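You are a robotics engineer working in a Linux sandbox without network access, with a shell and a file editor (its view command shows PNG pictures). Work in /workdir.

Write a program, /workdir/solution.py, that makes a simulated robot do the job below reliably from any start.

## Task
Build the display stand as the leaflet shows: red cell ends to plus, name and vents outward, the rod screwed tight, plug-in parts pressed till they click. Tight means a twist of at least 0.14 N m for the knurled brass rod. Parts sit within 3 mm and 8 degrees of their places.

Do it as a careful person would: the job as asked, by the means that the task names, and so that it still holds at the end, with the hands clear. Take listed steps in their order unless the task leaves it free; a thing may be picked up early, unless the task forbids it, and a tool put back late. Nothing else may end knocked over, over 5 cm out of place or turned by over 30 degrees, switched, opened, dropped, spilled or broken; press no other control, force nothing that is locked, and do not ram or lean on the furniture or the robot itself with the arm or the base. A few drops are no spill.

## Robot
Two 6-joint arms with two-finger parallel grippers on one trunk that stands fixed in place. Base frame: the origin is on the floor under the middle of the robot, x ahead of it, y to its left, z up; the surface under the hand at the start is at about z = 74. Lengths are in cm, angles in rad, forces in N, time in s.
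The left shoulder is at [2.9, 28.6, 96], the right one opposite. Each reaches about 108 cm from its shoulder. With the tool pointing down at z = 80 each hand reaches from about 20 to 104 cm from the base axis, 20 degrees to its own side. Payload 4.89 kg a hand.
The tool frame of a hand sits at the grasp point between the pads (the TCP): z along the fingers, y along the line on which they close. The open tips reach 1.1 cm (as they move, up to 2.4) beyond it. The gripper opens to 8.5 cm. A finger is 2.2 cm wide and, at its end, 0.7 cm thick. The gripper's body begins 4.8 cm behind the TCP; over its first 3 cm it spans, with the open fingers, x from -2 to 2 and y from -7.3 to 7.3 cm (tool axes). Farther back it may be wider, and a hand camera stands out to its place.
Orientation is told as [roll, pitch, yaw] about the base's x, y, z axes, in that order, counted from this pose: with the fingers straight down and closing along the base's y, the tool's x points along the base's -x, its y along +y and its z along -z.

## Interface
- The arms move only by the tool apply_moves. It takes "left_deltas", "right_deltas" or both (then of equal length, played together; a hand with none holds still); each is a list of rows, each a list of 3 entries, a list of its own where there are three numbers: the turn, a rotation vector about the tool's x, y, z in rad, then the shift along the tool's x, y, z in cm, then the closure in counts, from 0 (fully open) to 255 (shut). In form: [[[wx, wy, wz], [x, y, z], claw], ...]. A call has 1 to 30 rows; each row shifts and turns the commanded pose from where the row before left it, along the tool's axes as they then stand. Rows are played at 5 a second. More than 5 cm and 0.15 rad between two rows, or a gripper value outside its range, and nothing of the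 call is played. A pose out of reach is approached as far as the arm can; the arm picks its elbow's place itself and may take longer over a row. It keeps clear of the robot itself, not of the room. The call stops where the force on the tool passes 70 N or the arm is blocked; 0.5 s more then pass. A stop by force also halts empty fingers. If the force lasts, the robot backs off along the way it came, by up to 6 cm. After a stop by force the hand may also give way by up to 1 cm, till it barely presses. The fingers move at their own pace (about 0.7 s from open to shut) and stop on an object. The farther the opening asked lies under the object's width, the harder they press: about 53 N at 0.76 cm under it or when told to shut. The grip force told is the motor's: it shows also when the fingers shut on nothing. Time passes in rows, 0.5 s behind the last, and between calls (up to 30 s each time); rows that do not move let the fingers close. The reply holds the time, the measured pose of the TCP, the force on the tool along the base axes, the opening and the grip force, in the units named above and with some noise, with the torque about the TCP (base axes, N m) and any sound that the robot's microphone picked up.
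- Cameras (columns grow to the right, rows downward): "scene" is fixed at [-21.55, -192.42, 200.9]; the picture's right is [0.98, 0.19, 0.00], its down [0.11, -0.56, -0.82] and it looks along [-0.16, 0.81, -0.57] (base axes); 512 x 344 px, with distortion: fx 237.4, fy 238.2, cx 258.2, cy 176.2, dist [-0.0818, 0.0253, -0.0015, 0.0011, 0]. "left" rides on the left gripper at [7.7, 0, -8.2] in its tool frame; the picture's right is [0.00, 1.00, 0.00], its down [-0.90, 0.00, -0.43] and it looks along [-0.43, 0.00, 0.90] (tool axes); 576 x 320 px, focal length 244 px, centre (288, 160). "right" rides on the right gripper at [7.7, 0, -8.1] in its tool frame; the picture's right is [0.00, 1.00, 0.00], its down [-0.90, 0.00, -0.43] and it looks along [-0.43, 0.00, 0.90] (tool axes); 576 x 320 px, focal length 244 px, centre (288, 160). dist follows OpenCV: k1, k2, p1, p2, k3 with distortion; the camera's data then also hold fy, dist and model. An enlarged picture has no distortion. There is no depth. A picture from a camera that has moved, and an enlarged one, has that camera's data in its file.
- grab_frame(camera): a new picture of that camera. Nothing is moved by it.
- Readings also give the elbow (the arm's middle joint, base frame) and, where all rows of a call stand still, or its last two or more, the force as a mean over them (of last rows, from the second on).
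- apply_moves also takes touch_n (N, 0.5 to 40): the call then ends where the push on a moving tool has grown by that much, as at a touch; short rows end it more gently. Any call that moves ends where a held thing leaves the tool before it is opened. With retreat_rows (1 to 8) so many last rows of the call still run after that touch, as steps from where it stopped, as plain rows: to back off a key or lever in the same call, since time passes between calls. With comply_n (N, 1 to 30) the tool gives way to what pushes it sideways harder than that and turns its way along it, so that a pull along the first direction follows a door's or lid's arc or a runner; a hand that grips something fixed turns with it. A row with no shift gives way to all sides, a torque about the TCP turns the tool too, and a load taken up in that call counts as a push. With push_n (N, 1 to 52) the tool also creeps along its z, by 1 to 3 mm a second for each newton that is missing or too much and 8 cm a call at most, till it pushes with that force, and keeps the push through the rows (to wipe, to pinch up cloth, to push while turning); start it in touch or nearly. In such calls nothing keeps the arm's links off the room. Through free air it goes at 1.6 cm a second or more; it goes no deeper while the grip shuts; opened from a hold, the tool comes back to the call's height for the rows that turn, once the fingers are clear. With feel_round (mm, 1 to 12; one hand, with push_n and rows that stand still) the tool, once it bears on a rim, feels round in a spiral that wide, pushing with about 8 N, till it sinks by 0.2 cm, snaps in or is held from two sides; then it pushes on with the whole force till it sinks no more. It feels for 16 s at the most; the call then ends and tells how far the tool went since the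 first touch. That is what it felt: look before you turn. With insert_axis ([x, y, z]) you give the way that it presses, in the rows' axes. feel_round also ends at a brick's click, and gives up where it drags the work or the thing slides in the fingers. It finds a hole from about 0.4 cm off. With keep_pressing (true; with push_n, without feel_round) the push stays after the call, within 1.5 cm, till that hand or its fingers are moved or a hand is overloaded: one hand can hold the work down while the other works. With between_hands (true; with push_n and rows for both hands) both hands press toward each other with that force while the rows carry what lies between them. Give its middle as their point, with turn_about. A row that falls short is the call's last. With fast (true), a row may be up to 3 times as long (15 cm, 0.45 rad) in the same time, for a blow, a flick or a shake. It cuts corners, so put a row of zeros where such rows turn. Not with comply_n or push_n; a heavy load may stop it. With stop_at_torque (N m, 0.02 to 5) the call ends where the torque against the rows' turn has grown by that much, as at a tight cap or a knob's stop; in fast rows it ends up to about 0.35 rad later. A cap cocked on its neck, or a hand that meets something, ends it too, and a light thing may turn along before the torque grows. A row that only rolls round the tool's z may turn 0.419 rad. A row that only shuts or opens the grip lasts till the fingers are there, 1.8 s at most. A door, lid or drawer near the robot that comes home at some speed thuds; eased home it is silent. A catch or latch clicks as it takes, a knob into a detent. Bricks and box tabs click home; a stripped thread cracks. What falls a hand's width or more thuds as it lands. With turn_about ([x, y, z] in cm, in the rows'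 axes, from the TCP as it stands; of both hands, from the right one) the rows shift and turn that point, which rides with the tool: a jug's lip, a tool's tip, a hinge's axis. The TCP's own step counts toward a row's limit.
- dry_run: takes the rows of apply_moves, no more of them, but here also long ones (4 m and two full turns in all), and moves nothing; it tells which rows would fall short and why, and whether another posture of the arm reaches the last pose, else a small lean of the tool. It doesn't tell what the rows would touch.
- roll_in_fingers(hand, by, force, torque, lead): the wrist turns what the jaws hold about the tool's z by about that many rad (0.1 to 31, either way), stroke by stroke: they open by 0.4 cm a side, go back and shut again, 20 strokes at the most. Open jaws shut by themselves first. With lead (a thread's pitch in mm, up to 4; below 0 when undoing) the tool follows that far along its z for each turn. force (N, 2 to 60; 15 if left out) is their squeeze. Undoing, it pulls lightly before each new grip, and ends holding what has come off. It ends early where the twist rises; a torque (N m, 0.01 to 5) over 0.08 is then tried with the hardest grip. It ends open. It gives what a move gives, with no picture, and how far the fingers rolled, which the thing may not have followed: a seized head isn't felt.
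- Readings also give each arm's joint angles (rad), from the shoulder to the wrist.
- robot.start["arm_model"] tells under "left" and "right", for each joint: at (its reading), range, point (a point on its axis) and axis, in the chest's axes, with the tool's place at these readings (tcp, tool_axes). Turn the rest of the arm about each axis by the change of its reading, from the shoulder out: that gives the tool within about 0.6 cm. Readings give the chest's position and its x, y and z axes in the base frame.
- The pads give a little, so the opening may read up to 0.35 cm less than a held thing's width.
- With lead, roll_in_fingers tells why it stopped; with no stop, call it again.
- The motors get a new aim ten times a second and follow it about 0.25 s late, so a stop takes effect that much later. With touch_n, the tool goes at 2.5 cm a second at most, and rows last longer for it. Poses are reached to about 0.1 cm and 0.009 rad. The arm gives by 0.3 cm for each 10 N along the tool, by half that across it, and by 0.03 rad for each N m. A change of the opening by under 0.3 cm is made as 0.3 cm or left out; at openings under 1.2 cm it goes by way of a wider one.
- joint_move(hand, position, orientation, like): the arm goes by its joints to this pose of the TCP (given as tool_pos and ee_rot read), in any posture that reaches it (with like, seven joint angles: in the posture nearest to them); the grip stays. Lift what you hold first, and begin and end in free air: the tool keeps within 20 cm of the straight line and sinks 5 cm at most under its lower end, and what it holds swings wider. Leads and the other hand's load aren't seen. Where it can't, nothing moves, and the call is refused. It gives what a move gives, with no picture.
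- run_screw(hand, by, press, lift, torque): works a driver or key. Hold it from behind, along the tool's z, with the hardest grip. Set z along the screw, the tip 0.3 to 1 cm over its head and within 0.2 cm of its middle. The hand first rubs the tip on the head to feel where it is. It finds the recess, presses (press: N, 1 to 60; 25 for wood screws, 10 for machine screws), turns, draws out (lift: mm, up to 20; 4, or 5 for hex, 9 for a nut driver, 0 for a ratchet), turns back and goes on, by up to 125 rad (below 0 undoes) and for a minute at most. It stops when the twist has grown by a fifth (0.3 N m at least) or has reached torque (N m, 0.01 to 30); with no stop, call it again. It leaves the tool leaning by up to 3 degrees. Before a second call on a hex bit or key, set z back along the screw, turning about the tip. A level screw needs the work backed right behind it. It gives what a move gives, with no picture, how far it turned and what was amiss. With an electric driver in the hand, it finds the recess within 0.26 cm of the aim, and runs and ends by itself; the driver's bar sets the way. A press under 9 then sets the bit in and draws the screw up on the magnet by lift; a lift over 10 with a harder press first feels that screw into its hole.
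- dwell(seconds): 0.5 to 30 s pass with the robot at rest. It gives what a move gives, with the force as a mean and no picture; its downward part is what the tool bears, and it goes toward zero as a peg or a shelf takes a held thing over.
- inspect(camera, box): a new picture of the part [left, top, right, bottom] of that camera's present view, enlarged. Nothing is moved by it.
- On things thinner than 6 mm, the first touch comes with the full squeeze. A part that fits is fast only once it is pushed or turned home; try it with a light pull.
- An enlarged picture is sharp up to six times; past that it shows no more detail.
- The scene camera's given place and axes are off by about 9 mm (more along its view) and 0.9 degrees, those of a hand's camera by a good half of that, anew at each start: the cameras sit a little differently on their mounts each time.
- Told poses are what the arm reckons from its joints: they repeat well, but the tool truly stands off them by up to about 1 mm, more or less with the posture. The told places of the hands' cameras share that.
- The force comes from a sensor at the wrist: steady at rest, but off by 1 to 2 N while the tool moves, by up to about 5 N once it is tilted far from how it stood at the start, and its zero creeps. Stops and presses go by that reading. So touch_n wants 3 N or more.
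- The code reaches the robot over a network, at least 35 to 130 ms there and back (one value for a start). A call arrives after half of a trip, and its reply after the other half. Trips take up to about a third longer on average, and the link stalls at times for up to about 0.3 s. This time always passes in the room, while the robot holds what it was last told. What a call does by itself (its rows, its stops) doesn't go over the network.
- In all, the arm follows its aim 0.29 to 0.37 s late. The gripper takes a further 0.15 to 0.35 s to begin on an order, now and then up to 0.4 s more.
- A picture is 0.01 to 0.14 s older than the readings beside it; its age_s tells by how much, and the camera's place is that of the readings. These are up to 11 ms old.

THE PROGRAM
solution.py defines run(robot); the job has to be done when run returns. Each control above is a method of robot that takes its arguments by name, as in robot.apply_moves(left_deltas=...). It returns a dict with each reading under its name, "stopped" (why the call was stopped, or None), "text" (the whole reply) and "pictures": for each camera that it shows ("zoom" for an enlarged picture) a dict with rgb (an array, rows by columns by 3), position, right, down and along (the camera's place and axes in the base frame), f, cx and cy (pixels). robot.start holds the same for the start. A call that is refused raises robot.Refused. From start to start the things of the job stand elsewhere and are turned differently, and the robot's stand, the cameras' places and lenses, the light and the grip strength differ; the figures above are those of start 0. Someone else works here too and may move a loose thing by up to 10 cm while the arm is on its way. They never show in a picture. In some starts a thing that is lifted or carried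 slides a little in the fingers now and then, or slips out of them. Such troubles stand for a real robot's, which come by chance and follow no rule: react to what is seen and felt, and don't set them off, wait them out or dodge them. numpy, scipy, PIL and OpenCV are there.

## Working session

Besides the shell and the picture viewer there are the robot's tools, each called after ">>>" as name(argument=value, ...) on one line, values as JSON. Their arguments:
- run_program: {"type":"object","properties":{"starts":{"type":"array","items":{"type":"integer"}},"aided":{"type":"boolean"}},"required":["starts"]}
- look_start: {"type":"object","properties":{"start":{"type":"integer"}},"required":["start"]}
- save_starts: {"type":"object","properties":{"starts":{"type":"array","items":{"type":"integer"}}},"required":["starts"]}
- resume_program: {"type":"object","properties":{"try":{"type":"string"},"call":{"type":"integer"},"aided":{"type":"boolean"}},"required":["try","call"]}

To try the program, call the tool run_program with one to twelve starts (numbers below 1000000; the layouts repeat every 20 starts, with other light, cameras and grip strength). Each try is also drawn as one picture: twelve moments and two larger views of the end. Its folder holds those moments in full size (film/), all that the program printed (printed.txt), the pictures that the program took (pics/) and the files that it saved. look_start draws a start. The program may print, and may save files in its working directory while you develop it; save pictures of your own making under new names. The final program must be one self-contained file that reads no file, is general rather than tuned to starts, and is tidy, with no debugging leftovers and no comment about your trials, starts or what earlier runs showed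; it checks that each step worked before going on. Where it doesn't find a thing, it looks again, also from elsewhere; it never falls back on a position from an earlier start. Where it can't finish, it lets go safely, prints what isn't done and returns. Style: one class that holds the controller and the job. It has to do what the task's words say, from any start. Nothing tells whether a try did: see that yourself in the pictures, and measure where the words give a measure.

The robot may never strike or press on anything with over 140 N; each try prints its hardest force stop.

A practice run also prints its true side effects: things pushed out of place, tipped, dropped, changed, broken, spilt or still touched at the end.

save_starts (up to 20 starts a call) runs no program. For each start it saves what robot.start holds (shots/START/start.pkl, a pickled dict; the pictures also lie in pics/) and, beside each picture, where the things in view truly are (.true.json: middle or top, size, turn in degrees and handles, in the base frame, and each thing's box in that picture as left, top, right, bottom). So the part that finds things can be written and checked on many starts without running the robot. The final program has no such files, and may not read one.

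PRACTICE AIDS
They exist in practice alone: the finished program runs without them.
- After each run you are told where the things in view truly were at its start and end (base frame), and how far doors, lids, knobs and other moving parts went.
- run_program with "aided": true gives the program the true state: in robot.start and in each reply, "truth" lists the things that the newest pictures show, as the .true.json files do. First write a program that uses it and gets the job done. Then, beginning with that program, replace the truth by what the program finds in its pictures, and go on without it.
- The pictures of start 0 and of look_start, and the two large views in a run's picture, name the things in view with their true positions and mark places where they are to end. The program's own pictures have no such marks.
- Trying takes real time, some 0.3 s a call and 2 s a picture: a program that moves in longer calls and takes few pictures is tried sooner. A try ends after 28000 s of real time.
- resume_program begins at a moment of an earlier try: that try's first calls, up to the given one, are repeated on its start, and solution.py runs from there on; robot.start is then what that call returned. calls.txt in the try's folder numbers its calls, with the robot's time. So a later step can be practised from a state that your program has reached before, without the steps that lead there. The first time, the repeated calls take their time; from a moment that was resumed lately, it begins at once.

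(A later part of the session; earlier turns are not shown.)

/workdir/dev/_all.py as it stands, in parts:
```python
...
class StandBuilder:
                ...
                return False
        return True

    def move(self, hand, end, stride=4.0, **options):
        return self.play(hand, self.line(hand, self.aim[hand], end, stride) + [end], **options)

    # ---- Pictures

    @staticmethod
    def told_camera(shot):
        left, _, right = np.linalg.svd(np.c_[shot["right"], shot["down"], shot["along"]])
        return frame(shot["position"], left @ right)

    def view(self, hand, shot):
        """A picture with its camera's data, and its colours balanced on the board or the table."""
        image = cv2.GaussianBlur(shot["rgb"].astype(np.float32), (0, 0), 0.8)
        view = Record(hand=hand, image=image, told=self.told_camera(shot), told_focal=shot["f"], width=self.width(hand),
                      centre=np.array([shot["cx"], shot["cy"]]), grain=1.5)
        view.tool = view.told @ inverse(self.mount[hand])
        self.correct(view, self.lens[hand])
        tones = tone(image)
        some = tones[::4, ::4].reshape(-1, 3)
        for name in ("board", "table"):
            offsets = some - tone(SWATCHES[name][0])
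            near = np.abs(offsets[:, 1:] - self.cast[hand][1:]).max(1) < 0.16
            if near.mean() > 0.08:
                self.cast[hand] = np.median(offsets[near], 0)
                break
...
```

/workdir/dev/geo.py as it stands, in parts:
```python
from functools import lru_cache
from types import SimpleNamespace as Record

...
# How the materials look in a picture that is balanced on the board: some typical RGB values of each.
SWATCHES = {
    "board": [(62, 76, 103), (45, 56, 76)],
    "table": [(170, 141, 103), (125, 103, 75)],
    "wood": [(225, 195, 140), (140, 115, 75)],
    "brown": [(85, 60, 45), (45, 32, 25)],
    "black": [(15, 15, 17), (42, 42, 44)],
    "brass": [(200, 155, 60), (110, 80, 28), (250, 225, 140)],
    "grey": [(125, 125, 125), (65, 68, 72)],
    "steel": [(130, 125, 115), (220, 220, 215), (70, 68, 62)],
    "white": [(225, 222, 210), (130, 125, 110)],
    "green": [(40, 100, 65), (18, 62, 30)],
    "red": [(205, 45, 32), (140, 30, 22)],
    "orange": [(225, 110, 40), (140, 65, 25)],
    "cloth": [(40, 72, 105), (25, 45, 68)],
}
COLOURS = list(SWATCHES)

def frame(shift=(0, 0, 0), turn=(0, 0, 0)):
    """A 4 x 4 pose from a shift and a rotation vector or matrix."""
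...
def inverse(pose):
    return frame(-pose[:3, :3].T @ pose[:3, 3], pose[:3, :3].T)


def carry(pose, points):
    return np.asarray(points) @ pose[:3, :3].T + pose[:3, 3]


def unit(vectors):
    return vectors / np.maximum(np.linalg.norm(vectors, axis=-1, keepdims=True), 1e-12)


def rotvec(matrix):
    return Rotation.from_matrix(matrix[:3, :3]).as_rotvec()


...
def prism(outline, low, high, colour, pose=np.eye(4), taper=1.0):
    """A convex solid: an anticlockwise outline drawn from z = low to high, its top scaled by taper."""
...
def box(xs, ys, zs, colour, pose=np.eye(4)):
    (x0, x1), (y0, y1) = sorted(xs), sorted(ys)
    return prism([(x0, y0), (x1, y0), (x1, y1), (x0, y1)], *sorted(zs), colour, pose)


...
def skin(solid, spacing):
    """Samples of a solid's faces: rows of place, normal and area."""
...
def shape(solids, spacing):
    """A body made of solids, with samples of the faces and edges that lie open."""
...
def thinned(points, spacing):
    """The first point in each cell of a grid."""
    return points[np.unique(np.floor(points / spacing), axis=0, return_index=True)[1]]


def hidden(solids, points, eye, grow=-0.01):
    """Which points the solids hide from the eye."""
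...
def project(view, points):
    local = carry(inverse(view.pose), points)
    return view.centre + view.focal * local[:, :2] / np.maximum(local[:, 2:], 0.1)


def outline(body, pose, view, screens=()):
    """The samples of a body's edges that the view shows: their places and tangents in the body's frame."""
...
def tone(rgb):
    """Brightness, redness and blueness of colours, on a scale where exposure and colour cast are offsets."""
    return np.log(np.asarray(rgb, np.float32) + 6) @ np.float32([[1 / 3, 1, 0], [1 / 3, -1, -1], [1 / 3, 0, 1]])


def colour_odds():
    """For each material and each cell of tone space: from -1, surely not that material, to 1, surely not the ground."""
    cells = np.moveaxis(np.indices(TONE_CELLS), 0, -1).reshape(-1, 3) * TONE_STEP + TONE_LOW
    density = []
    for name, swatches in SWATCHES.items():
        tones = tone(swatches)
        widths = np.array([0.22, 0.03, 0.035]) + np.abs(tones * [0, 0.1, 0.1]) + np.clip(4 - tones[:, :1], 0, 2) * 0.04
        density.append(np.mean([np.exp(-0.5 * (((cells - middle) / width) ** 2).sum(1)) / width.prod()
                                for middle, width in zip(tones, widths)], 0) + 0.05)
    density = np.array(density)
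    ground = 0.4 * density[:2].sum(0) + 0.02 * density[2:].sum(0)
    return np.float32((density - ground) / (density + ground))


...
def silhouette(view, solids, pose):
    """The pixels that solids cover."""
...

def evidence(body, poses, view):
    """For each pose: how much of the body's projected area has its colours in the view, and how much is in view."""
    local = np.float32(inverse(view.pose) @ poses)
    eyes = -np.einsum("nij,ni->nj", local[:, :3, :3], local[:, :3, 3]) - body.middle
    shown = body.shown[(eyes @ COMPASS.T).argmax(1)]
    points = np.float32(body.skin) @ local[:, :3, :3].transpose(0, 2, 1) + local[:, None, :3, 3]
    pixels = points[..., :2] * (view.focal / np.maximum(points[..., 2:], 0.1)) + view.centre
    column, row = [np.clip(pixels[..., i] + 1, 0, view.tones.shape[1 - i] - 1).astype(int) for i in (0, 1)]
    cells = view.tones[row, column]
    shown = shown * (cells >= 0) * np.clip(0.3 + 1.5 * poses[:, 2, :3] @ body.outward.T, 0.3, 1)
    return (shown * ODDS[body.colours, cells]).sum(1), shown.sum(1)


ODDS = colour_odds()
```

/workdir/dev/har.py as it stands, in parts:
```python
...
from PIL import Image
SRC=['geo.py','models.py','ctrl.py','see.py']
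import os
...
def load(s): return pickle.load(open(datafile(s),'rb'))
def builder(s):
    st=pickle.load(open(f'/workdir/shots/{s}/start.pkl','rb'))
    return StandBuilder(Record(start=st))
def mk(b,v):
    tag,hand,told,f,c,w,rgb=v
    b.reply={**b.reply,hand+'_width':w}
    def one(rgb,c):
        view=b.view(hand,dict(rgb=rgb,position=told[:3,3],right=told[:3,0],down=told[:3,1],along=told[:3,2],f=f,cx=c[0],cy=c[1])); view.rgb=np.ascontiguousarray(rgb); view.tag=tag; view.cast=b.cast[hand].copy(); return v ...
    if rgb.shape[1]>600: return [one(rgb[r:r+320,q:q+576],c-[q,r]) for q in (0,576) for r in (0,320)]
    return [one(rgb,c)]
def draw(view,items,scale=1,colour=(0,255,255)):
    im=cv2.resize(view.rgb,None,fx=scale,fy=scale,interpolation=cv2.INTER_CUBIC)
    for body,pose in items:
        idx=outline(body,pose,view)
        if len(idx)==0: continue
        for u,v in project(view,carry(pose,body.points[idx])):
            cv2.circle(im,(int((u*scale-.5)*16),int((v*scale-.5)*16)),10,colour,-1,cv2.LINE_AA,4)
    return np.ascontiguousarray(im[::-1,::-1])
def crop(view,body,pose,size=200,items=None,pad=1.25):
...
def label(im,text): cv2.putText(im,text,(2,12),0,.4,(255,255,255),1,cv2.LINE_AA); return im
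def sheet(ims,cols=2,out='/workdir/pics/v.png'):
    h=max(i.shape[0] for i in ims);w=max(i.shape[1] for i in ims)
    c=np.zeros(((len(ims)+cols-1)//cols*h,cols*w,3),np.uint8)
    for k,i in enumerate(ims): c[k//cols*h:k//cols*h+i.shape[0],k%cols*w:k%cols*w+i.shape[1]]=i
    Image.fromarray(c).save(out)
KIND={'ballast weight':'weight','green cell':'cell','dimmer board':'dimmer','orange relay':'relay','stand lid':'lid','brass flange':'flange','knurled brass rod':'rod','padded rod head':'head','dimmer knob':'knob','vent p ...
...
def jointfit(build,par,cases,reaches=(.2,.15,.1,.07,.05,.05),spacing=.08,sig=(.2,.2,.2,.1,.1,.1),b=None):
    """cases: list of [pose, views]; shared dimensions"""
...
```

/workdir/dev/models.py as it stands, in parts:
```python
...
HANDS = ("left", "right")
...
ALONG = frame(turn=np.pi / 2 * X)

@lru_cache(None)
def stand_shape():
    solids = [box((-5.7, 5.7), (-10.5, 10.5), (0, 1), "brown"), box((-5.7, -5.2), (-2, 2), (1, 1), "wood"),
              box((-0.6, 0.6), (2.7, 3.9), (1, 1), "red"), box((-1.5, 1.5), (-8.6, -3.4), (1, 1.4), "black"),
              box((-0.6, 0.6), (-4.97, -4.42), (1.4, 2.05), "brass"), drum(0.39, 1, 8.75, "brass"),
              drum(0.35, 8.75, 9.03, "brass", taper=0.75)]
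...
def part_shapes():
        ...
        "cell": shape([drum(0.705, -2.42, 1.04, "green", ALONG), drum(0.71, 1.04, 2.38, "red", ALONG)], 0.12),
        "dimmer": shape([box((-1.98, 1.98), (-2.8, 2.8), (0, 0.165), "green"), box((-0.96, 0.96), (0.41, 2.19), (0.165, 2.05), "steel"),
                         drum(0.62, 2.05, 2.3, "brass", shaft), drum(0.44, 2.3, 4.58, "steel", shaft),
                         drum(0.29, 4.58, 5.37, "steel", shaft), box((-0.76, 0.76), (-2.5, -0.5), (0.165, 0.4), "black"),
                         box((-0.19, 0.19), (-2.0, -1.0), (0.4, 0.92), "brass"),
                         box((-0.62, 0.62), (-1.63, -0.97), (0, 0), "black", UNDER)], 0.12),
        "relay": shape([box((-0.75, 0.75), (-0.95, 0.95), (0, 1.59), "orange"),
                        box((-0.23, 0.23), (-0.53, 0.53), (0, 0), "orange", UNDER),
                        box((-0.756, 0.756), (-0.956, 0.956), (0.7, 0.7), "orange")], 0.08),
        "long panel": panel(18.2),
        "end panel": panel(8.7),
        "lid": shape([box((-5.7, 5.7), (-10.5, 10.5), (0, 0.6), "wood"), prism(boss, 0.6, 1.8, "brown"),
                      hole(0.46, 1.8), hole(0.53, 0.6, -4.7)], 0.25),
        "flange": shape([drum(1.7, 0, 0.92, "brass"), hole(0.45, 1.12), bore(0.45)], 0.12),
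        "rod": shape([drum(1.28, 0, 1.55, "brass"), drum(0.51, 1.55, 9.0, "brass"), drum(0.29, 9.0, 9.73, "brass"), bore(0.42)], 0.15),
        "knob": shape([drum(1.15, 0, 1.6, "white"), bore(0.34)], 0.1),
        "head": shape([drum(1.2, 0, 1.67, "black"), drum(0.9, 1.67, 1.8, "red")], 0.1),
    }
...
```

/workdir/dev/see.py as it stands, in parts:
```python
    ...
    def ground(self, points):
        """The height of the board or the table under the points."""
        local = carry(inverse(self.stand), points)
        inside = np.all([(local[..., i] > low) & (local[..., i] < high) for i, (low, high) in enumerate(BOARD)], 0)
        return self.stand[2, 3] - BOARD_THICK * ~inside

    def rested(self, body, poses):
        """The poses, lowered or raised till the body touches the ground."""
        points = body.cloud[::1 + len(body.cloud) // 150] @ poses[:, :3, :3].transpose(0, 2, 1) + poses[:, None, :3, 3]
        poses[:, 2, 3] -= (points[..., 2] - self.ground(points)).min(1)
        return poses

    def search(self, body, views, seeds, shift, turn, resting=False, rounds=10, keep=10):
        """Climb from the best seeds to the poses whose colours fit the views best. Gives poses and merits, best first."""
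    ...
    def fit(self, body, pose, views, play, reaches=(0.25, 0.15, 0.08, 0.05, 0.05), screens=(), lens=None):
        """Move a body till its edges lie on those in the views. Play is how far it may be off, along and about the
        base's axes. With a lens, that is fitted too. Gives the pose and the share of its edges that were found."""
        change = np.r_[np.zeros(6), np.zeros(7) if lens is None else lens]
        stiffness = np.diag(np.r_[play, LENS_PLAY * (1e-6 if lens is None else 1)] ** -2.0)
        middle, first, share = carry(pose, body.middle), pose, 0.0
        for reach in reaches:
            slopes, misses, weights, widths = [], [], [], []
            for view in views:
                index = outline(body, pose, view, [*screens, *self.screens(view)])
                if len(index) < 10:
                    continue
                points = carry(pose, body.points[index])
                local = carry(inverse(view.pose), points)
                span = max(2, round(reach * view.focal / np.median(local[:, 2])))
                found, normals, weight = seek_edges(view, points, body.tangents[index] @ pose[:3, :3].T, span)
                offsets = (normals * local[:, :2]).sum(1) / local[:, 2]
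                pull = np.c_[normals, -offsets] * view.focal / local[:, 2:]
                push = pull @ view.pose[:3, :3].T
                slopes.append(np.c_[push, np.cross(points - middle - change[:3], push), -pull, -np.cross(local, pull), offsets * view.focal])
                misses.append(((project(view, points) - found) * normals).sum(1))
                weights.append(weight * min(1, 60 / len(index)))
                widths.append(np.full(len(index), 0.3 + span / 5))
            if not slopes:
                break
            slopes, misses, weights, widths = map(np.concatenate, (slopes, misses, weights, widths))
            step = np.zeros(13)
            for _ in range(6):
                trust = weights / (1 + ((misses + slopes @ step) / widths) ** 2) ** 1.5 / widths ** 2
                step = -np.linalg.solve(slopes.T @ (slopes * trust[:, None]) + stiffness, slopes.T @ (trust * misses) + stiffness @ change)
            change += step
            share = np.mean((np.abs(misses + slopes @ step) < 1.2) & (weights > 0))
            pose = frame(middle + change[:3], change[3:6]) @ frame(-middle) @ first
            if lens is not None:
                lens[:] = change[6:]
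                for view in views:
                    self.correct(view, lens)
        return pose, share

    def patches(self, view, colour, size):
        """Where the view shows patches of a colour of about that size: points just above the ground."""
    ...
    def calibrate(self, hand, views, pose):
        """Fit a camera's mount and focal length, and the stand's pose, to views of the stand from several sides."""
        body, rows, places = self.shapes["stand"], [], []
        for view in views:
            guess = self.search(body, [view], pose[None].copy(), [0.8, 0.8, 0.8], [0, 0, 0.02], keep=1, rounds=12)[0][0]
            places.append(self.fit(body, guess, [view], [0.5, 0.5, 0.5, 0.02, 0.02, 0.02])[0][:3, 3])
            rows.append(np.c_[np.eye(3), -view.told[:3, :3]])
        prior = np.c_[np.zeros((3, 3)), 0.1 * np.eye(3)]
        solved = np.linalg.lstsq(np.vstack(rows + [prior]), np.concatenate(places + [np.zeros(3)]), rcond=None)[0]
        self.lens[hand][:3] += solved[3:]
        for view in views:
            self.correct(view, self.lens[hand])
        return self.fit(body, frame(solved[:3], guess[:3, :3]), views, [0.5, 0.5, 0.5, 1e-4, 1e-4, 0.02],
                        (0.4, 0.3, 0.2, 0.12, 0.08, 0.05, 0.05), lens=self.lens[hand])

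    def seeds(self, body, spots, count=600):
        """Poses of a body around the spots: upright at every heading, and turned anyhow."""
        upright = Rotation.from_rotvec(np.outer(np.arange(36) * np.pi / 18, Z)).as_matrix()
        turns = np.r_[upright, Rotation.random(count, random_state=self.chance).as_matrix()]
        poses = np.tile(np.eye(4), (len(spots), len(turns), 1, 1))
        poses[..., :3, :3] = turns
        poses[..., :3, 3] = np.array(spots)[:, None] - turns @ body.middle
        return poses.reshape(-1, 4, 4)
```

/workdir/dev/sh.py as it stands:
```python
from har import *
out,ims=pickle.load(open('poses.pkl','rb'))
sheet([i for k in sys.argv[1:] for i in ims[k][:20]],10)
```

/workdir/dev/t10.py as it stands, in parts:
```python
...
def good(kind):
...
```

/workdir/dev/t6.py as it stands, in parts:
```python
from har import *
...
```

```bash
cd /workdir/dev; python3 - <<'E'
s=open('geo.py').read()
a=s.index('SWATCHES = {'); b=s.index('COLOURS = ')
s=s[:a]+'''SWATCHES = {
    "board": [(62, 77, 104), (44, 55, 76)],
    "table": [(168, 140, 102), (135, 110, 80)],
    "wood": [(255, 222, 160), (250, 235, 178), (151, 127, 89)],
    "brown": [(94, 69, 50), (62, 47, 35), (80, 66, 55)],
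    "black": [(51, 49, 45), (18, 19, 22)],
    "brass": [(151, 112, 46), (197, 155, 75), (215, 190, 110), (250, 245, 195), (93, 62, 20)],
    "grey": [(155, 152, 143), (78, 75, 70)],
    "steel": [(158, 150, 133), (118, 107, 90), (247, 244, 236)],
    "white": [(244, 233, 204), (164, 160, 150)],
    "green": [(38, 95, 64), (73, 117, 89), (45, 89, 52), (22, 70, 44)],
    "red": [(195, 55, 45), (186, 36, 23), (197, 77, 68)],
    "orange": [(241, 129, 58), (255, 125, 40), (130, 65, 35)],
    "cloth": [(59, 88, 124), (62, 89, 107), (40, 61, 79)],
}
'''+s[b:]
s=s.replace("np.array([0.22, 0.03, 0.035]) + np.abs(tones * [0, 0.1, 0.1])","np.array([0.2, 0.025, 0.03]) + np.abs(tones * [0, 0.08, 0.08])")
open('geo.py','w').write(s)
s=open('see.py').read()
s=s.replace("share = np.mean((np.abs(misses + slopes @ step) < 1.2) & (weights > 0))","share = np.mean((np.abs(misses + slopes @ step) < 0.6 + widths) * clarity)")
s=s.replace("slopes, misses, weights, widths = [], [], [], []","slopes, misses, clarity, weights, widths = [], [], [], [], []")
s=s.replace("                weights.append(weight * min(1, 60 / len(index)))\n","                clarity.append(weight)\n                weights.append(weight * min(1, 60 / len(index)))\n")
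s=s.replace("slopes, misses, weights, widths = map(np.concatenate, (slopes, misses, weights, widths))","slopes, misses, clarity, weights, widths = map(np.concatenate, (slopes, misses, clarity, weights, widths))")
a=s.index('    def seeds(')
s=s[:a]+'''    def guesses(self, body, views, spots):
        """Poses in which a loose body may rest near the spots, by its colours: the best few, then the best upright one."""
        found = []
        for turns, turn, keep in ((Rotation.random(600, random_state=self.chance), [0.25, 0.25, 0.25], 8),
                                  (Rotation.from_rotvec(np.outer(np.arange(24) * np.pi / 12, Z)), [0, 0, 0.2], 3)):
            seeds = np.tile(np.eye(4), (len(spots), len(turns), 1, 1))
            seeds[..., :3, :3] = turns.as_matrix()
            seeds[..., :3, 3] = np.array(spots)[:, None] - turns.apply(body.middle)
            poses, merits = self.search(body, views, seeds.reshape(-1, 4, 4), [0.5, 0.5, 0], turn, True, keep=keep)
            found += list(zip(poses, merits))[:keep // 2]
        return found

    def match(self, body, pose, views):
        """How well a body's colours fit the views at a pose, from -1 to 1."""
        right, shown = np.sum([evidence(body, pose[None], view) for view in views], 0)[:, 0]
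        return right / max(shown, 0.1 * body.shown.sum(1).mean())

    def identify(self, kind, views, spots):
        """The pose of a loose part from close views, and how well it fits them."""
        body = self.shapes[kind]

        def rated(pose, *reaches):
            pose, share = self.fit(body, pose, views, [0.2, 0.2, 0.2, 0.1, 0.1, 0.1], *reaches)
            hover = abs(self.rested(body, pose[None].copy())[0, 2, 3] - pose[2, 3])
            return share + 0.4 * self.match(body, pose, views) - max(0, hover - 0.2) + 0.02 * pose[2, 2], pose

        best = max((rated(pose) for pose, _ in self.guesses(body, views, spots)), key=lambda pair: pair[0])[1]
        alike = [best @ frame(body.middle) @ frame(turn=turn) @ frame(-body.middle) for turn in LOOKALIKES.get(kind, [])]
        rating, pose = max((rated(pose, (0.15, 0.08, 0.05, 0.04)) for pose in [best] + alike), key=lambda pair: pair[0])
        return pose, rating
'''
open('see.py','w').write(s)
s=open('models.py').read()
s=s.replace('\n\n\n@lru_cache(None)\ndef stand_shape','''
LOOKALIKES = {"relay": Rotation.create_group("O").as_matrix(), "lid": [np.pi * Z], "knob": [np.pi * X], "flange": [np.pi * X]}


@lru_cache(None)
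def stand_shape''')
open('models.py','w').write(s)
E
cat > t7.py <<'E'
from har import *
cal=pickle.load(open('cal.pkl','rb')); out={}; ims={}; R={}
for s in range(20):
    d=load(s); b=builder(s)
    for h in HANDS: b.lens[h]=cal[s][h][0]
    groups={}
    for v in d['views']:
        vs=mk(b,v)
        if isinstance(v[0],tuple): groups.setdefault(v[0],[]).extend(vs)
    for (name,P),views in groups.items():
        k=KIND[name]; body=b.shapes[k]; b.stand=cal[s][views[0].hand][1]
        if 'panel' in k or (len(sys.argv)>1 and k not in sys.argv): continue
        pose,r=b.identify(k,views,[np.array(P)+[.3,.3,0]])
        T=[t for t in d['truth'] if t['name']==name and tuple(t['centre'])==P][0]
        tilt=np.degrees(np.arccos(np.clip(pose[2,2],-1,1))); yaw=np.degrees(np.arctan2(pose[1,0],pose[0,0]))
        out[s,name,P]=(k,pose); R.setdefault(k,[]).append(r)
        if k!='cell' and abs(tilt-T['tilt'])>2.5 or k=='lid' and abs((yaw-90-T['yaw']+180)%360-180)>2: print(s,k,round(r,2),'tilt',round(tilt),T['tilt'],'yaw',round(yaw-90),T['yaw'])
        ims.setdefault(k,[]).append(label(crop(views[s%2],body,pose,150),f"{s} {r:.2f} {tilt:.0f}/{T['tilt']}"))
for k,r in R.items(): print(k,np.sort(r)[[0,1,2,len(r)//2,-1]].round(2))
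if len(sys.argv)==1: pickle.dump((out,ims),open('poses.pkl','wb'))
E
python3 t6.py | awk '{print}' | grep -E " 0\.[0-7][0-9] -?0\.0" ; time python3 t7.py
```

```text
0 [0.02 0.02 0.04] -0.0005 0.90 -0.0019 | [ 0.02  0.01 -0.01] -0.0010 0.91 -0.0031
1 [ 0.02  0.12 -0.02] -0.0004 0.85 -0.0019 | [0.04 0.13 0.07] -0.0002 0.82 -0.0045
2 [ 0.06 -0.01 -0.02] 0.0013 0.87 -0.0030 | [ 0.06 -0.04 -0.02] -0.0002 0.85 -0.0056
3 [ 0.03 -0.05 -0.  ] 0.0004 0.84 -0.0066 | [-0.   -0.01 -0.04] -0.0006 0.84 -0.0035
5 [0.03 0.05 0.07] 0.0011 0.88 -0.0036 | [ 0.07 -0.09  0.01] -0.0002 0.89 0.0000
6 [-0.    0.02 -0.02] -0.0025 0.82 -0.0024 | [0.   0.05 0.05] -0.0008 0.88 0.0000
7 [ 0.12 -0.16  0.74] -0.0007 0.67 -0.0057 | [-0.02  0.    0.02] -0.0003 0.89 -0.0046
11 [0.03 0.02 0.03] 0.0001 0.85 -0.0018 | [ 0.04  0.05 -0.08] -0.0008 0.89 -0.0047
12 [-0.07 -0.01 -0.16] 0.0010 0.88 -0.0015 | [ 0.05 -0.05  0.04] 0.0013 0.88 0.0015
13 [ 0.01 -0.02 -0.11] 0.0001 0.87 -0.0022 | [0.05 0.09 0.04] 0.0013 0.90 -0.0044
14 [0.04 0.02 0.  ] -0.0017 0.91 -0.0019 | [0.05 0.02 0.02] -0.0008 0.91 -0.0054
16 [-0.06 -0.02 -0.08] 0.0004 0.78 -0.0062 | [-0.04  0.   -0.13] 0.0006 0.88 0.0001
17 [-0.01  0.01 -0.06] 0.0006 0.86 -0.0039 | [-0.05  0.08 -0.02] 0.0017 0.83 -0.0061
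18 [-0.01  0.01  0.02] 0.0023 0.85 -0.0076 | [-0.09  0.01 -0.02] -0.0007 0.87 -0.0048
19 [0.03 0.06 0.02] -0.0010 0.89 -0.0021 | [ 0.03 -0.01 -0.02] -0.0006 0.87 0.0025
1 relay 1.15 tilt 179 0 yaw 61 62.0
1 weight 0.87 tilt 14 17 yaw -100 123.0
2 relay 1.22 tilt 179 0 yaw 51 -129.0
2 knob 0.84 tilt 3 0 yaw -2 123.0
4 relay 1.24 tilt 180 0 yaw 90 -90.0
5 relay 1.24 tilt 179 0 yaw -38 142.0
6 relay 0.98 tilt 180 0 yaw 77 77.0
9 relay 1.13 tilt 180 0 yaw -230 130.0
10 relay 1.26 tilt 180 0 yaw -148 -147.0
12 relay 0.67 tilt 122 0 yaw -194 -10.0
12 knob 0.71 tilt 3 0 yaw -37 92.0
13 relay 1.23 tilt 180 0 yaw -36 -36.0
14 relay 1.22 tilt 180 0 yaw 47 -133.0
15 relay 1.24 tilt 180 0 yaw -178 -178.0
16 relay 1.08 tilt 179 0 yaw 89 89.0
18 relay 0.97 tilt 180 0 yaw -72 -72.0
19 relay 1.22 tilt 180 0 yaw -211 -31.0
cell [1.04 1.05 1.06 1.21 1.31]
dimmer [0.71 0.75 0.84 0.96 1.05]
relay [0.67 0.97 0.98 1.22 1.27]
weight [0.87 0.87 0.89 1.09 1.18]
lid [1.15 1.16 1.18 1.26 1.29]
flange [0.99 1.02 1.04 1.22 1.24]
rod [0.97 0.97 0.97 1.13 1.23]
head [0.96 1.03 1.06 1.12 1.2 ]
knob [0.71 0.74 0.79 0.84 0.93]
real	1m2.192s
user	1m25.803s
sys	0m0.253s
```

```bash
cd /workdir/dev; python3 - <<'E'
s=open('models.py').read()
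s=s.replace(''',
                        box((-0.756, 0.756), (-0.956, 0.956), (0.7, 0.7), "orange")], 0.08)''','''], 0.08)''')
open('models.py','w').write(s)
s=open('see.py').read()
s=s.replace('''        rating, pose = max((rated(pose, (0.15, 0.08, 0.05, 0.04)) for pose in [best] + alike), key=lambda pair: pair[0])
''','''        rating, pose = max((rated(pose, (0.15, 0.08, 0.05, 0.04)) for pose in [best] + alike),
                           key=lambda pair: pair[0] + self.holes_seen(body, pair[1], views))
''')
s=s.replace('''    def identify(''','''    @staticmethod
    def holes_seen(body, pose, views):
        """Above zero where a body's holes look dark in the views that should show them, below zero where they don't."""
        total = 0.0
        for view, hole in product(views, [solid for solid in body.solids if solid.flat]):
            middle, eye = hole.corners.mean(0), carry(inverse(pose), view.pose[:3, 3])
            if unit(eye - middle) @ hole.normals[-1] > 0.25 and not hidden(body.solids, middle[None], eye)[0]:
                inside, around = [brightness(view, carry(pose, middle + size * (hole.corners - middle))) for size in (0.5, 1.5)]
                total += np.clip(around - inside, 0, 0.25) - 0.1
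        return total

    def identify(''')
a=s.index('        body, rows, places = '); b=s.index('        self.lens[hand][:3] +=')
s=s[:a]+'''        body, rows, places = self.shapes["stand"], [np.c_[np.zeros((3, 3)), 0.1 * np.eye(3)]], [np.zeros(3)]
        for view in views:
            guesses = self.search(body, [view], np.array([pose] * 5), [0.8, 0.8, 0.8], [0, 0, 0.02], rounds=12)[0]
            guess, _ = max((self.fit(body, guess, [view], [0.5, 0.5, 0.5, 0.01, 0.01, 0.02], (0.5, 0.3, 0.2, 0.1, 0.05))
                            for guess in guesses), key=lambda pair: pair[1])
            places.append(guess[:3, 3])
            rows.append(np.c_[np.eye(3), -view.told[:3, :3]])
        solved = np.linalg.lstsq(np.vstack(rows), np.concatenate(places), rcond=None)[0]
'''+s[b:]
open('see.py','w').write(s)
s=open('geo.py').read()
s=s.replace("from types","from itertools import product\nfrom types")
s=s.replace('''def evidence(''','''def brightness(view, points):
    pixels = np.clip(project(view, points).astype(int), 0, np.subtract(view.image.shape[1::-1], 1))
    return np.median(tone(view.image[pixels[:, 1], pixels[:, 0]])[:, 0])


def evidence(''')
open('geo.py','w').write(s)
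E
python3 t6.py | awk '{ if ($0 ~ / 0\.[0-7][0-9] -?0\.0[0-9][0-9][0-9]( \||$)/) print}' | awk -F'[]|]' '{print}' | cut -c1-110 | head -20; python3 t7.py relay lid knob
```

```text
16 [-0.07 -0.   -0.07] 0.0011 0.77 -0.0088 | [-0.02 -0.   -0.12] 0.0007 0.88 -0.0004
2 knob 0.83 tilt 3 0 yaw -4 123.0
12 knob 0.73 tilt 3 0 yaw -38 92.0
relay [0.97 1.   1.1  1.18 1.3 ]
lid [1.15 1.16 1.18 1.27 1.29]
knob [0.73 0.77 0.78 0.84 0.93]
```

```bash
cd /workdir/dev; python3 t7.py >/dev/null; cat > t12.py <<'E'
from har import *
cal=pickle.load(open('cal.pkl','rb'))
cases=[];ims=[]
for s in (0,2,5,7,11,14,19):
    d=load(s); b=builder(s); b.lens['left']=cal[s]['left'][0]; vs=[]
    for v in d['views']:
        if v[1]=='left' and (v[0]=='survey' or isinstance(v[0],tuple) and ('panel' in v[0][0] or 'cell' in v[0][0])): vs+=mk(b,v)
    cases.append([cal[s]['left'][1],vs])
def build(p):
    S=[box((p.x+i*p.dx+k*p.g-p.a,p.x+i*p.dx+k*p.g+p.a),(p.y+j*p.dy-p.b,p.y+j*p.dy+p.b),(0,p.h),'wood') for i in (0,1) for k in (-1,1) for j in (-1,1)]
    return S
bd=jointfit(build,dict(x=-5.1,dx=-4.3,g=1.0,a=.3,y=24,dy=1.7,b=.3,h=1.0),cases,sig=(.01,)*3+(1e-4,)*3,reaches=(.5,.4,.3,.2,.15,.1,.1),b=b)
for c in cases[:4]:
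    v=max(c[1],key=lambda v:len(outline(bd,c[0],v))*v.focal); ims.append(crop(v,bd,c[0],400,pad=1))
def build(p):
    S=[]
    for x,y,l,dy in ((p.x1,p.y1,9.1,p.d1),(p.x2,p.y1,9.1,p.d1),(p.x3,p.y3,4.35,p.d3),(p.x3,p.y4,4.35,p.d3)):
        S.append(box((x-.3,x+.3),(y-l,y+l),(p.z,p.z+4.4),'wood'))
        S+=[box((x+k*p.g,x+k*p.o),(y+j*dy-p.b,y+j*dy+p.b),(0,p.h),'brown') for j in (-1,1) for k in (-1,1)]
    return S
bd=jointfit(build,dict(x1=5,x2=10,x3=15,y1=25.5,y3=31,y4=19.5,d1=2.6,d3=2.6,z=0,g=.35,o=1.0,b=.55,h=1.2),cases,sig=(.01,)*3+(1e-4,)*3,reaches=(.5,.4,.3,.2,.15,.1,.1),spacing=.2,b=b)
for c in cases[:4]:
    v=[v for v in c[1] if 'panel' in v.tag[0]][len(ims)%4+1]; ims.append(draw(v,[(bd,c[0])])[:,88:488])
sheet(ims,4)
E
python3 t12.py
```

```text
res 0.37 x=-5.010(5), dx=-4.494(5), g=1.063(2), a=0.283(2), y=24.017(4), dy=1.901(2), b=0.289(2), h=0.555(8)
res 0.45 x1=4.987(4), x2=9.983(4), x3=14.975(4), y1=25.501(5), y3=31.004(4), y4=19.502(4), d1=2.799(4), d3=2.799(3), z=-0.028(5), g=0.380(4), o=0.960(2), b=0.589(2), h=0.911(8)
```

View /workdir/pics/v.png

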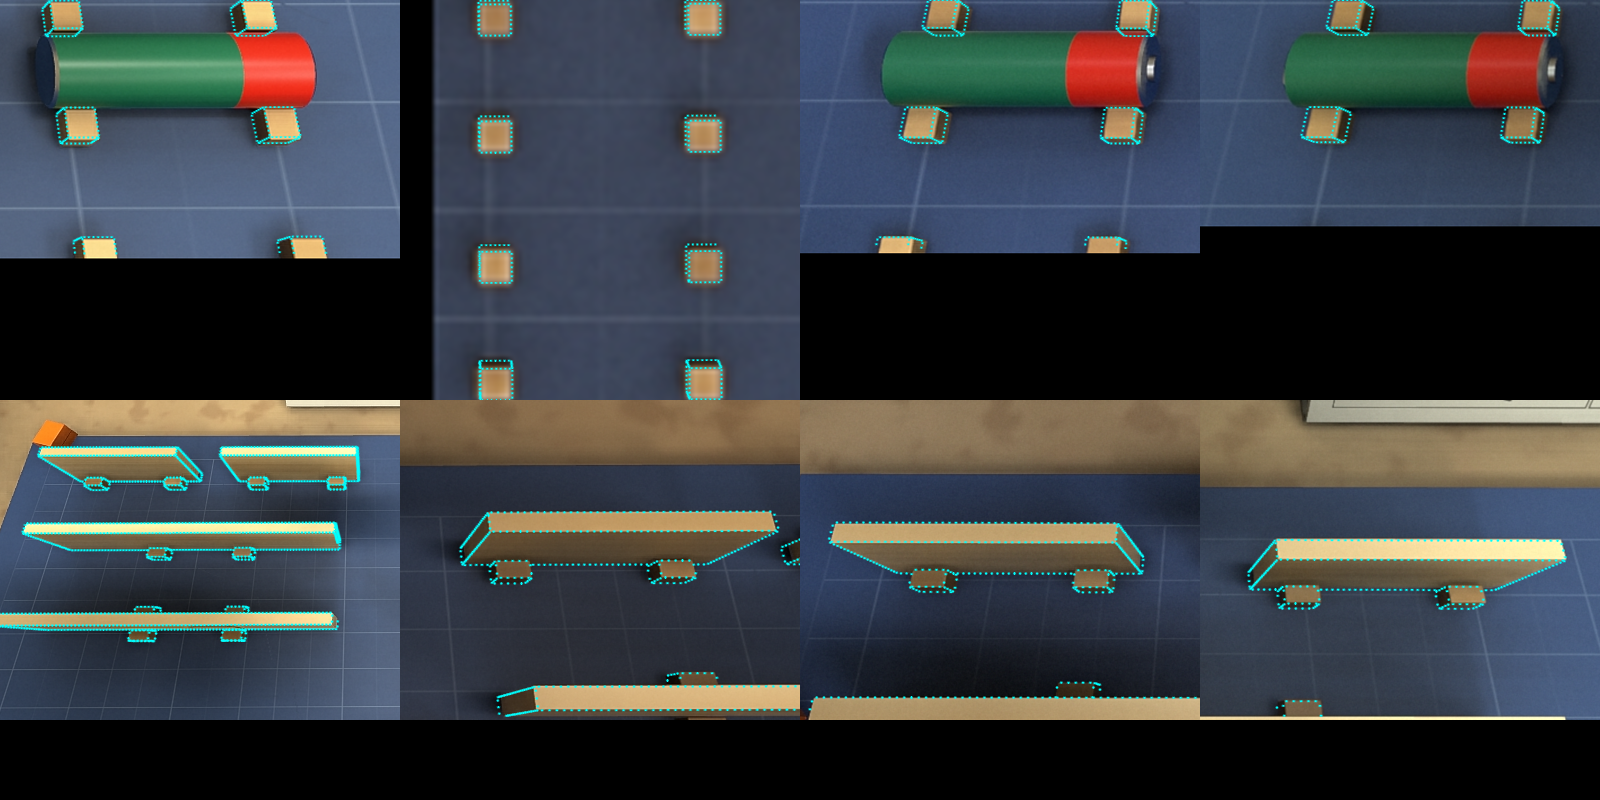

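```bash
cd /workdir/dev
python3 - <<'E'
s=open('models.py').read()
s=s.replace('''

@lru_cache(None)
def part_shapes''','''

def fixture_points():
    """The cradle's pegs, the rack's feet and the room that the leaflet takes behind the board."""
    solids = [box((x - 0.3, x + 0.3), (y - 0.3, y + 0.3), (0, 0.6), "wood") for x in (-3.95, -6.05, -8.45, -10.55) for y in (22.1, 25.9)]
    solids += [box((x + 0.36 * side, x + 0.96 * side), (y + 2.2 * end, y + 3.4 * end), (0, 0.95), "wood")
               for x, y in RACK.values() for side in (-1, 1) for end in (-1, 1)]
    return np.concatenate([skin(solid, 0.3)[:, :3] for solid in solids] + [skin(LEAFLET, 1.5)[:, :3]])


@lru_cache(None)
def part_shapes''')
s=s.replace('LOOKALIKES = ','''LEAFLET = prism([(21, -0.9), (41, -0.9), (33.5, 26)], -23, 23, "white", ALONG)
RACK = {"name panel": (5, 25.5), "vent panel": (10, 25.5), "left panel": (15, 31), "right panel": (15, 19.5)}
KINDS = {"weight": "weight", "front cell": "cell", "back cell": "cell", "dimmer": "dimmer", "relay": "relay",
         "name panel": "long panel", "vent panel": "long panel", "left panel": "end panel", "right panel": "end panel",
         "lid": "lid", "flange": "flange", "rod": "rod", "knob": "knob", "head": "head"}
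# The colours by which each kind is spotted, with the size of such a patch; the least mistakable kinds come first.
SIGNS = {"lid": [("brown", 3.0)], "relay": [("orange", 0.8)], "cell": [("green", 0.8)], "head": [("red", 1.0)],
         "dimmer": [("green", 0.5), ("steel", 1.0)], "flange": [("brass", 1.8)], "rod": [("brass", 0.7)],
         "weight": [("grey", 2.2)], "knob": [("white", 1.4)], "long panel": [("wood", 3.0)], "end panel": [("wood", 3.0)]}
LOOKALIKES = ''')
open('models.py','w').write(s)
s=open('see.py').read()
s=s.replace("def guesses(self, body, views, spots):","def guesses(self, body, views, spots, effort=4):")
s=s.replace("Rotation.random(600, random_state=self.chance), [0.25, 0.25, 0.25], 8)","Rotation.random(150 * effort, random_state=self.chance), [0.25, 0.25, 0.25], 2 * effort)").replace("[0, 0, 0.2], 3)","[0, 0, 0.2], 2)")
s+='''
    @staticmethod
    def blank(view, solids, pose):
        """Take what is explained out of a view."""
        covered = cv2.dilate(silhouette(view, solids, pose), np.ones((round(view.focal / 150) | 1,) * 2))
        view.tones[1:-1, 1:-1][covered > 0] = -1

    @staticmethod
    def cells_at(view, points):
        column, row = np.clip(project(view, points) + 1, 0, np.subtract(view.tones.shape[::-1], 1)).astype(int).T
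        return view.tones[row, column]

    def spot_stand(self, views):
        body, found = self.shapes["stand"], []
        for spot in thinned(np.concatenate([self.patches(view, "brown", 5) for view in views]), 4):
            seeds = np.array([frame(spot + [x, y, -1], heading * Z) for x in (-3, 0, 3) for y in (-6, -3, 0, 3, 6) for heading in (-0.5, 0, 0.5)])
            poses, merits = self.search(body, views, seeds, [1.5, 1.5, 0], [0, 0, 0.15], keep=2)
            found.append((merits[0], poses[0]))
        pose = max(found, key=lambda pair: pair[0], default=(0, None))[1]
        return pose if pose is not None and self.match(body, pose, views) > 0.3 else None

    def spot(self, kind, views):
        """Where wide views may show a loose part of a kind: poses with their merits, the likeliest first."""
        body, spots, found = self.shapes[kind], [], []
        for spot in np.concatenate([self.patches(view, *sign) for view in views for sign in SIGNS[kind]]):
            local = carry(inverse(self.stand), spot)
            if (np.abs(local[:2] + [5, 0]) < [40, 62]).all() and all(np.linalg.norm(spot - other) > 1.5 for other in spots):
                spots.append(spot)
        for spot in spots:
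            ring = spot + body.radius * 0.7 * np.array([0 * X, X, -X, Y, -Y])
            seen = [np.mean(self.cells_at(view, ring) >= 0) / np.linalg.norm(view.pose[:3, 3] - spot) for view in views]
            near = [views[i] for i in np.argsort(seen)[::-1][:3] if seen[i] > 0]
            for pose, _ in self.guesses(body, near, [spot], 1) if near else []:
                found.append((self.match(body, pose, views), pose))
        return sorted(found, key=lambda pair: -pair[0])

    def spot_cloth(self, views):
        """Points on top of any heap of cloth beside the board."""
        grid = np.stack(np.meshgrid(np.arange(-40, 45, 1.0), np.arange(-80, 80, 1.0), 0.0, indexing="ij"), -1)
        points = carry(self.stand, grid.reshape(-1, 3))
        cells = np.array([self.cells_at(view, points) for view in views])
        odds = np.where(cells >= 0, ODDS[COLOURS.index("cloth"), cells], np.inf).min(0)
        cloth = np.uint8((odds > 0) & np.isfinite(odds) & (self.ground(points) < self.stand[2, 3])).reshape(grid.shape[:2])
        cloth = cv2.morphologyEx(cv2.morphologyEx(cloth, cv2.MORPH_CLOSE, np.ones((3, 3))), cv2.MORPH_OPEN, np.ones((3, 3)))
        heights = np.minimum(1.6 * cv2.distanceTransform(cloth, cv2.DIST_L2, 3), 14).ravel()
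        return (points + np.outer(heights, Z))[heights > 0]
'''
open('see.py','w').write(s)
E
cat > t13.py <<'E'
from har import *
cal=pickle.load(open('cal.pkl','rb')); out,_=pickle.load(open('poses.pkl','rb')); world={}
for s in map(int,sys.argv[1:]) if len(sys.argv)>1 else range(20):
    d=load(s); b=builder(s); t0=time.time(); log=[]
    views=[x for v in d['views'] if v[0]=='survey' for x in mk(b,v)]
    P=b.spot_stand(views[:4]+views[8:12]); log.append(f"stand {(P[:3,3]-d['F'])[:2].round(1)} {rotvec(P)[2]:.2f} {b.match(b.shapes['stand'],P,views):.2f}")
    for h in HANDS: b.lens[h]=cal[s][h][0]
    views=[x for v in d['views'] if v[0]=='survey' for x in mk(b,v)]
    b.stand=cal[s]['left'][1]
    for v in views:
        b.blank(v,b.shapes['stand'].solids+[LEAFLET],b.stand)
        for n,xy in RACK.items(): b.blank(v,b.shapes[KINDS[n]].solids,b.stand@frame([*xy,0]))
    cloth=b.spot_cloth(views); world[s]=cloth
    for k in SIGNS:
        if 'panel' in k: continue
        body=b.shapes[k]
        for n in range(2 if k=='cell' else 1):
            f=b.spot(k,views)
            true=[carry(p,body.middle) for key,(kk,p) in out.items() if key[0]==s and kk==k]
            err=lambda p:min(np.linalg.norm(carry(p,body.middle)-t) for t in true)
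            if not f: log.append(k+' none'); continue
            wrong=[m for m,p in f if err(p)>3]
            e=err(f[0][1]); 
            if e>.8 or f[0][0]<.45 or (wrong and wrong[0]>f[0][0]-.2): log.append(f"{k} {f[0][0]:.2f} e{e:.1f} w{wrong[0] if wrong else -1:.2f}")
            for v in views: b.blank(v,body.solids,f[0][1])
    c=carry(inverse(b.stand),cloth) if len(cloth) else np.zeros((1,3))
    print(s,f'{time.time()-t0:.0f}s',' | '.join(log),'cloth',c.min(0).round(),c.max(0).round())
pickle.dump(world,open('cloth.pkl','wb'))
E
python3 t13.py
```

```text
0 6s stand [ 0.1 -0.3] 0.00 0.68 | relay none | dimmer 0.84 e35.5 w0.84 | flange 0.56 e16.2 w0.56 | rod 0.21 e19.5 w0.21 | weight 0.81 e0.1 w0.69 | knob 0.73 e74.1 w0.73 cloth [0. 0. 0.] [0. 0. 0.]
1 4s stand [-0.2 -0.3] -0.01 0.55 | dimmer 0.67 e37.5 w0.67 | rod 0.24 e5.3 w0.24 | weight 0.86 e34.5 w0.86 cloth [ 4. 45.  2.] [28. 69. 12.]
2 5s stand [ 0.2 -0.6] -0.00 0.51 | dimmer 0.69 e37.1 w0.69 | weight 0.72 e51.8 w0.72 | knob 0.66 e13.8 w0.66 cloth [ 5. 51.  2.] [21. 67.  8.]
3 4s stand [0.2 0.3] -0.01 0.70 | dimmer 0.29 e0.3 w0.00 cloth [ 4. 45.  2.] [30. 71. 14.]
4 5s stand [-0.7  0.6] 0.01 0.50 | dimmer 0.19 e1.4 w-0.23 | flange 0.74 e24.8 w0.74 | rod 0.45 e5.1 w0.45 cloth [ 4. 45.  2.] [30. 71. 14.]
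5 4s stand [-0.1 -0.1] 0.00 0.66 | cell 0.71 e0.1 w0.53 | flange 0.60 e0.0 w0.59 | rod 0.42 e1.0 w0.26 cloth [ 4. 45.  2.] [26. 69. 10.]
6 6s stand [0.  0.1] -0.02 0.78 | relay none | cell 0.58 e17.5 w0.58 | dimmer 0.77 e33.3 w0.77 | flange 0.63 e16.2 w0.63 | rod 0.57 e4.3 w0.57 | weight 0.84 e0.1 w0.72 | knob 0.84 e68.1 w0.84 cloth [0. 0. 0.] [0. 0. 0.]
7 4s stand [-0.5  0.7] 0.00 0.62 | dimmer 0.19 e1.2 w0.10 | flange 0.58 e48.1 w0.58 | rod 0.39 e4.1 w0.39 cloth [ 4. 45.  2.] [27. 70. 11.]
8 5s stand [-0.5  0.2] 0.01 0.59 | dimmer 0.69 e28.0 w0.69 | flange 0.55 e0.1 w0.48 | weight 0.75 e0.1 w0.65 | knob 0.72 e0.1 w0.70 cloth [ 4. 45.  2.] [34. 71. 13.]
9 5s stand [-0.   0.1] -0.02 0.62 | dimmer 0.66 e79.8 w0.66 | flange 0.94 e14.3 w0.94 | rod 0.54 e0.8 w0.49 | weight 0.82 e0.1 w0.64 | knob 0.71 e79.6 w0.71 cloth [ 4. 45.  2.] [34. 71. 13.]
10 3s stand [-0.1  0.1] -0.02 0.65 | dimmer 0.29 e1.7 w0.21 | flange 0.71 e13.2 w0.71 | rod 0.86 e2.0 w0.45 cloth [ 4. 45.  2.] [33. 67. 11.]
11 4s stand [ 0.6 -0.4] -0.02 0.67 | dimmer 0.24 e62.6 w0.24 | flange 0.62 e0.2 w0.52 | rod 0.63 e1.5 w0.23 cloth [ 4. 45.  2.] [33. 67. 13.]
12 7s stand [0.  0.1] 0.01 0.63 | dimmer 0.87 e24.6 w0.87 | flange 0.90 e31.7 w0.90 | rod 0.38 e31.4 w0.38 | weight 0.78 e0.1 w0.72 | knob 0.69 e76.3 w0.69 cloth [ 4. 45.  2.] [34. 70. 13.]
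13 4s stand [-0.3  0.5] -0.00 0.55 | dimmer 0.18 e0.8 w0.10 | flange 0.88 e24.4 w0.88 | rod 0.50 e24.3 w0.50 cloth [ 4. 45.  2.] [34. 71. 13.]
14 4s stand [ 0. -1.] -0.03 0.58 | cell 0.49 e1.3 w-0.31 | dimmer 0.57 e1.7 w0.10 | flange 0.59 e26.5 w0.59 cloth [ 4. 45.  2.] [34. 70. 12.]
15 5s stand [-0.2 -0. ] 0.00 0.71 | dimmer 0.33 e60.4 w0.33 | flange 0.80 e12.2 w0.80 | rod 0.55 e14.6 w0.55 cloth [ 4. 45.  2.] [33. 67. 11.]
16 4s stand [0.6 0.9] 0.01 0.68 | dimmer 0.63 e65.9 w0.63 | weight 0.78 e0.1 w0.68 | knob 0.85 e0.1 w0.71 cloth [ 4. 45.  2.] [34. 71. 13.]
17 5s stand [-0.4  0.4] 0.01 0.63 | dimmer 0.03 e23.6 w0.03 | flange 0.67 e23.6 w0.67 | rod 0.67 e0.2 w0.52 cloth [ 4. 45.  2.] [30. 70. 12.]
18 4s stand [-0.2 -1. ] 0.00 0.58 | dimmer 0.38 e1.6 w0.21 | flange 0.58 e0.1 w0.56 | rod 0.40 e0.1 w0.03 cloth [ 4. 45.  2.] [34. 70. 13.]
19 5s stand [-0.4 -0.8] 0.00 0.59 | dimmer 0.74 e18.3 w0.74 | flange 0.59 e0.2 w0.59 cloth [ 4. 45.  2.] [33. 71. 12.]
```

```bash
cd /workdir/dev; python3 - <<'E'
s=open('see.py').read()
a=s.index('    def identify('); b=s.index('    @staticmethod\n    def blank')
s=s[:a]+'''    def rated(self, body, pose, views, reaches=(0.25, 0.15, 0.08, 0.05, 0.05)):
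        """A loose body's pose fitted to the edges, after how well it then explains the views: about 1 is good."""
        pose, share = self.fit(body, pose, views, [0.2, 0.2, 0.2, 0.1, 0.1, 0.1], reaches)
        hover = abs(self.rested(body, pose[None].copy())[0, 2, 3] - pose[2, 3])
        rating = share + 0.4 * self.match(body, pose, views) - max(0, hover - 0.25) + 0.02 * pose[2, 2]
        return Record(pose=pose, rating=rating)

    def identify(self, kind, views, spots):
        """The pose of a loose part from close views, with its rating."""
        body = self.shapes[kind]
        best = max((self.rated(body, pose, views) for pose, _ in self.guesses(body, views, spots)), key=lambda found: found.rating)
        alike = [best.pose @ frame(body.middle, turn) @ frame(-body.middle) for turn in [0 * Z, *LOOKALIKES.get(kind, [])]]
        return max((self.rated(body, pose, views, (0.15, 0.08, 0.05, 0.04)) for pose in alike),
                   key=lambda found: found.rating + self.holes_seen(body, found.pose, views))

'''+s[b:]
s=s.replace('''                found.append((self.match(body, pose, views), pose))
        return sorted(found, key=lambda pair: -pair[0])''','''                if self.match(body, pose, near) > 0:
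                    found.append(self.rated(body, pose, near, (0.4, 0.3, 0.2)))
        return sorted(found, key=lambda each: -each.rating)''')
open('see.py','w').write(s)
s=open('t13.py').read()
s=s.replace("f=b.spot(k,views)","f=[(x.rating,x.pose) for x in b.spot(k,views)]").replace("f[0][0]<.45","f[0][0]<.7").replace(",'cloth',c.min(0).round(),c.max(0).round()","").replace("log.append(f\"stand","(f\"stand").replace("f[0][0]-.2","f[0][0]-.15")
open('t13.py','w').write(s)
s=open('t7.py').read()
s=s.replace("pose,r=b.identify(k,views,[np.array(P)+[.3,.3,0]])","f=b.identify(k,views,[np.array(P)+[.3,.3,0]]); pose,r=f.pose,f.rating")
open('t7.py','w').write(s)
E
python3 t13.py
```

```text
0 7s relay none | dimmer 0.76 e8.1 w0.76 | rod 0.83 e62.4 w0.83
1 5s rod 0.42 e1.0 w0.36 | weight 1.05 e0.2 w0.99 | knob 1.26 e0.1 w1.15
2 6s dimmer 0.52 e39.3 w0.52
3 5s 
4 5s dimmer 0.52 e1.4 w-1.00 | rod 0.73 e70.4 w0.73
5 5s flange 1.19 e0.2 w1.06
6 7s relay none | cell 0.87 e1.3 w0.71 | dimmer 0.57 e35.3 w0.57 | flange 1.11 e0.1 w0.97 | rod 0.55 e5.4 w0.55
7 4s dimmer 0.38 e1.3 w0.32 | flange 0.92 e48.2 w0.92 | rod 0.58 e5.5 w0.58
8 6s dimmer 0.57 e1.8 w0.33 | rod 0.78 e0.1 w0.70
9 5s dimmer 0.77 e1.7 w0.29 | flange 1.14 e0.0 w1.01
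10 4s dimmer 0.38 e49.0 w0.38 | rod 0.57 e0.4 w0.54
11 4s dimmer 0.42 e1.4 w0.23
12 7s dimmer 0.56 e24.8 w0.56 | flange 1.01 e31.8 w1.01 | rod 0.59 e3.3 w0.59
13 4s dimmer 0.35 e0.8 w0.27
14 4s cell 0.85 e1.3 w-1.00 | dimmer 0.91 e1.5 w0.33 | rod 0.73 e1.1 w0.73
15 5s dimmer 0.56 e2.8 w0.26 | rod 0.76 e0.1 w0.67
16 5s dimmer 0.54 e1.9 w0.29 | rod 0.72 e5.5 w0.72
17 4s dimmer 0.26 e1.5 w0.24
18 4s dimmer 0.53 e1.5 w0.17
19 5s 
```

```bash
cd /workdir/dev; python3 - <<'E'
s=open('t13.py').read()
s=s.replace("            for v in views: b.blank(v,body.solids,f[0][1])","""            if e>1.2:
                v=max(views,key=lambda v:evidence(body,f[0][1][None],v)[1][0]); ims.append(label(crop(v,body,f[0][1],200,pad=1.8),f'{s} {k} {f[0][0]:.2f}'))
            for v in views: b.blank(v,body.solids,f[0][1])""").replace("world={}","world={}; ims=[]")+"if ims: sheet(ims,8)\n"
open('t13.py','w').write(s)
E
python3 t13.py 0 2 4 6 7 10 12 16 15 >/dev/null
```

```text
(no output)
```

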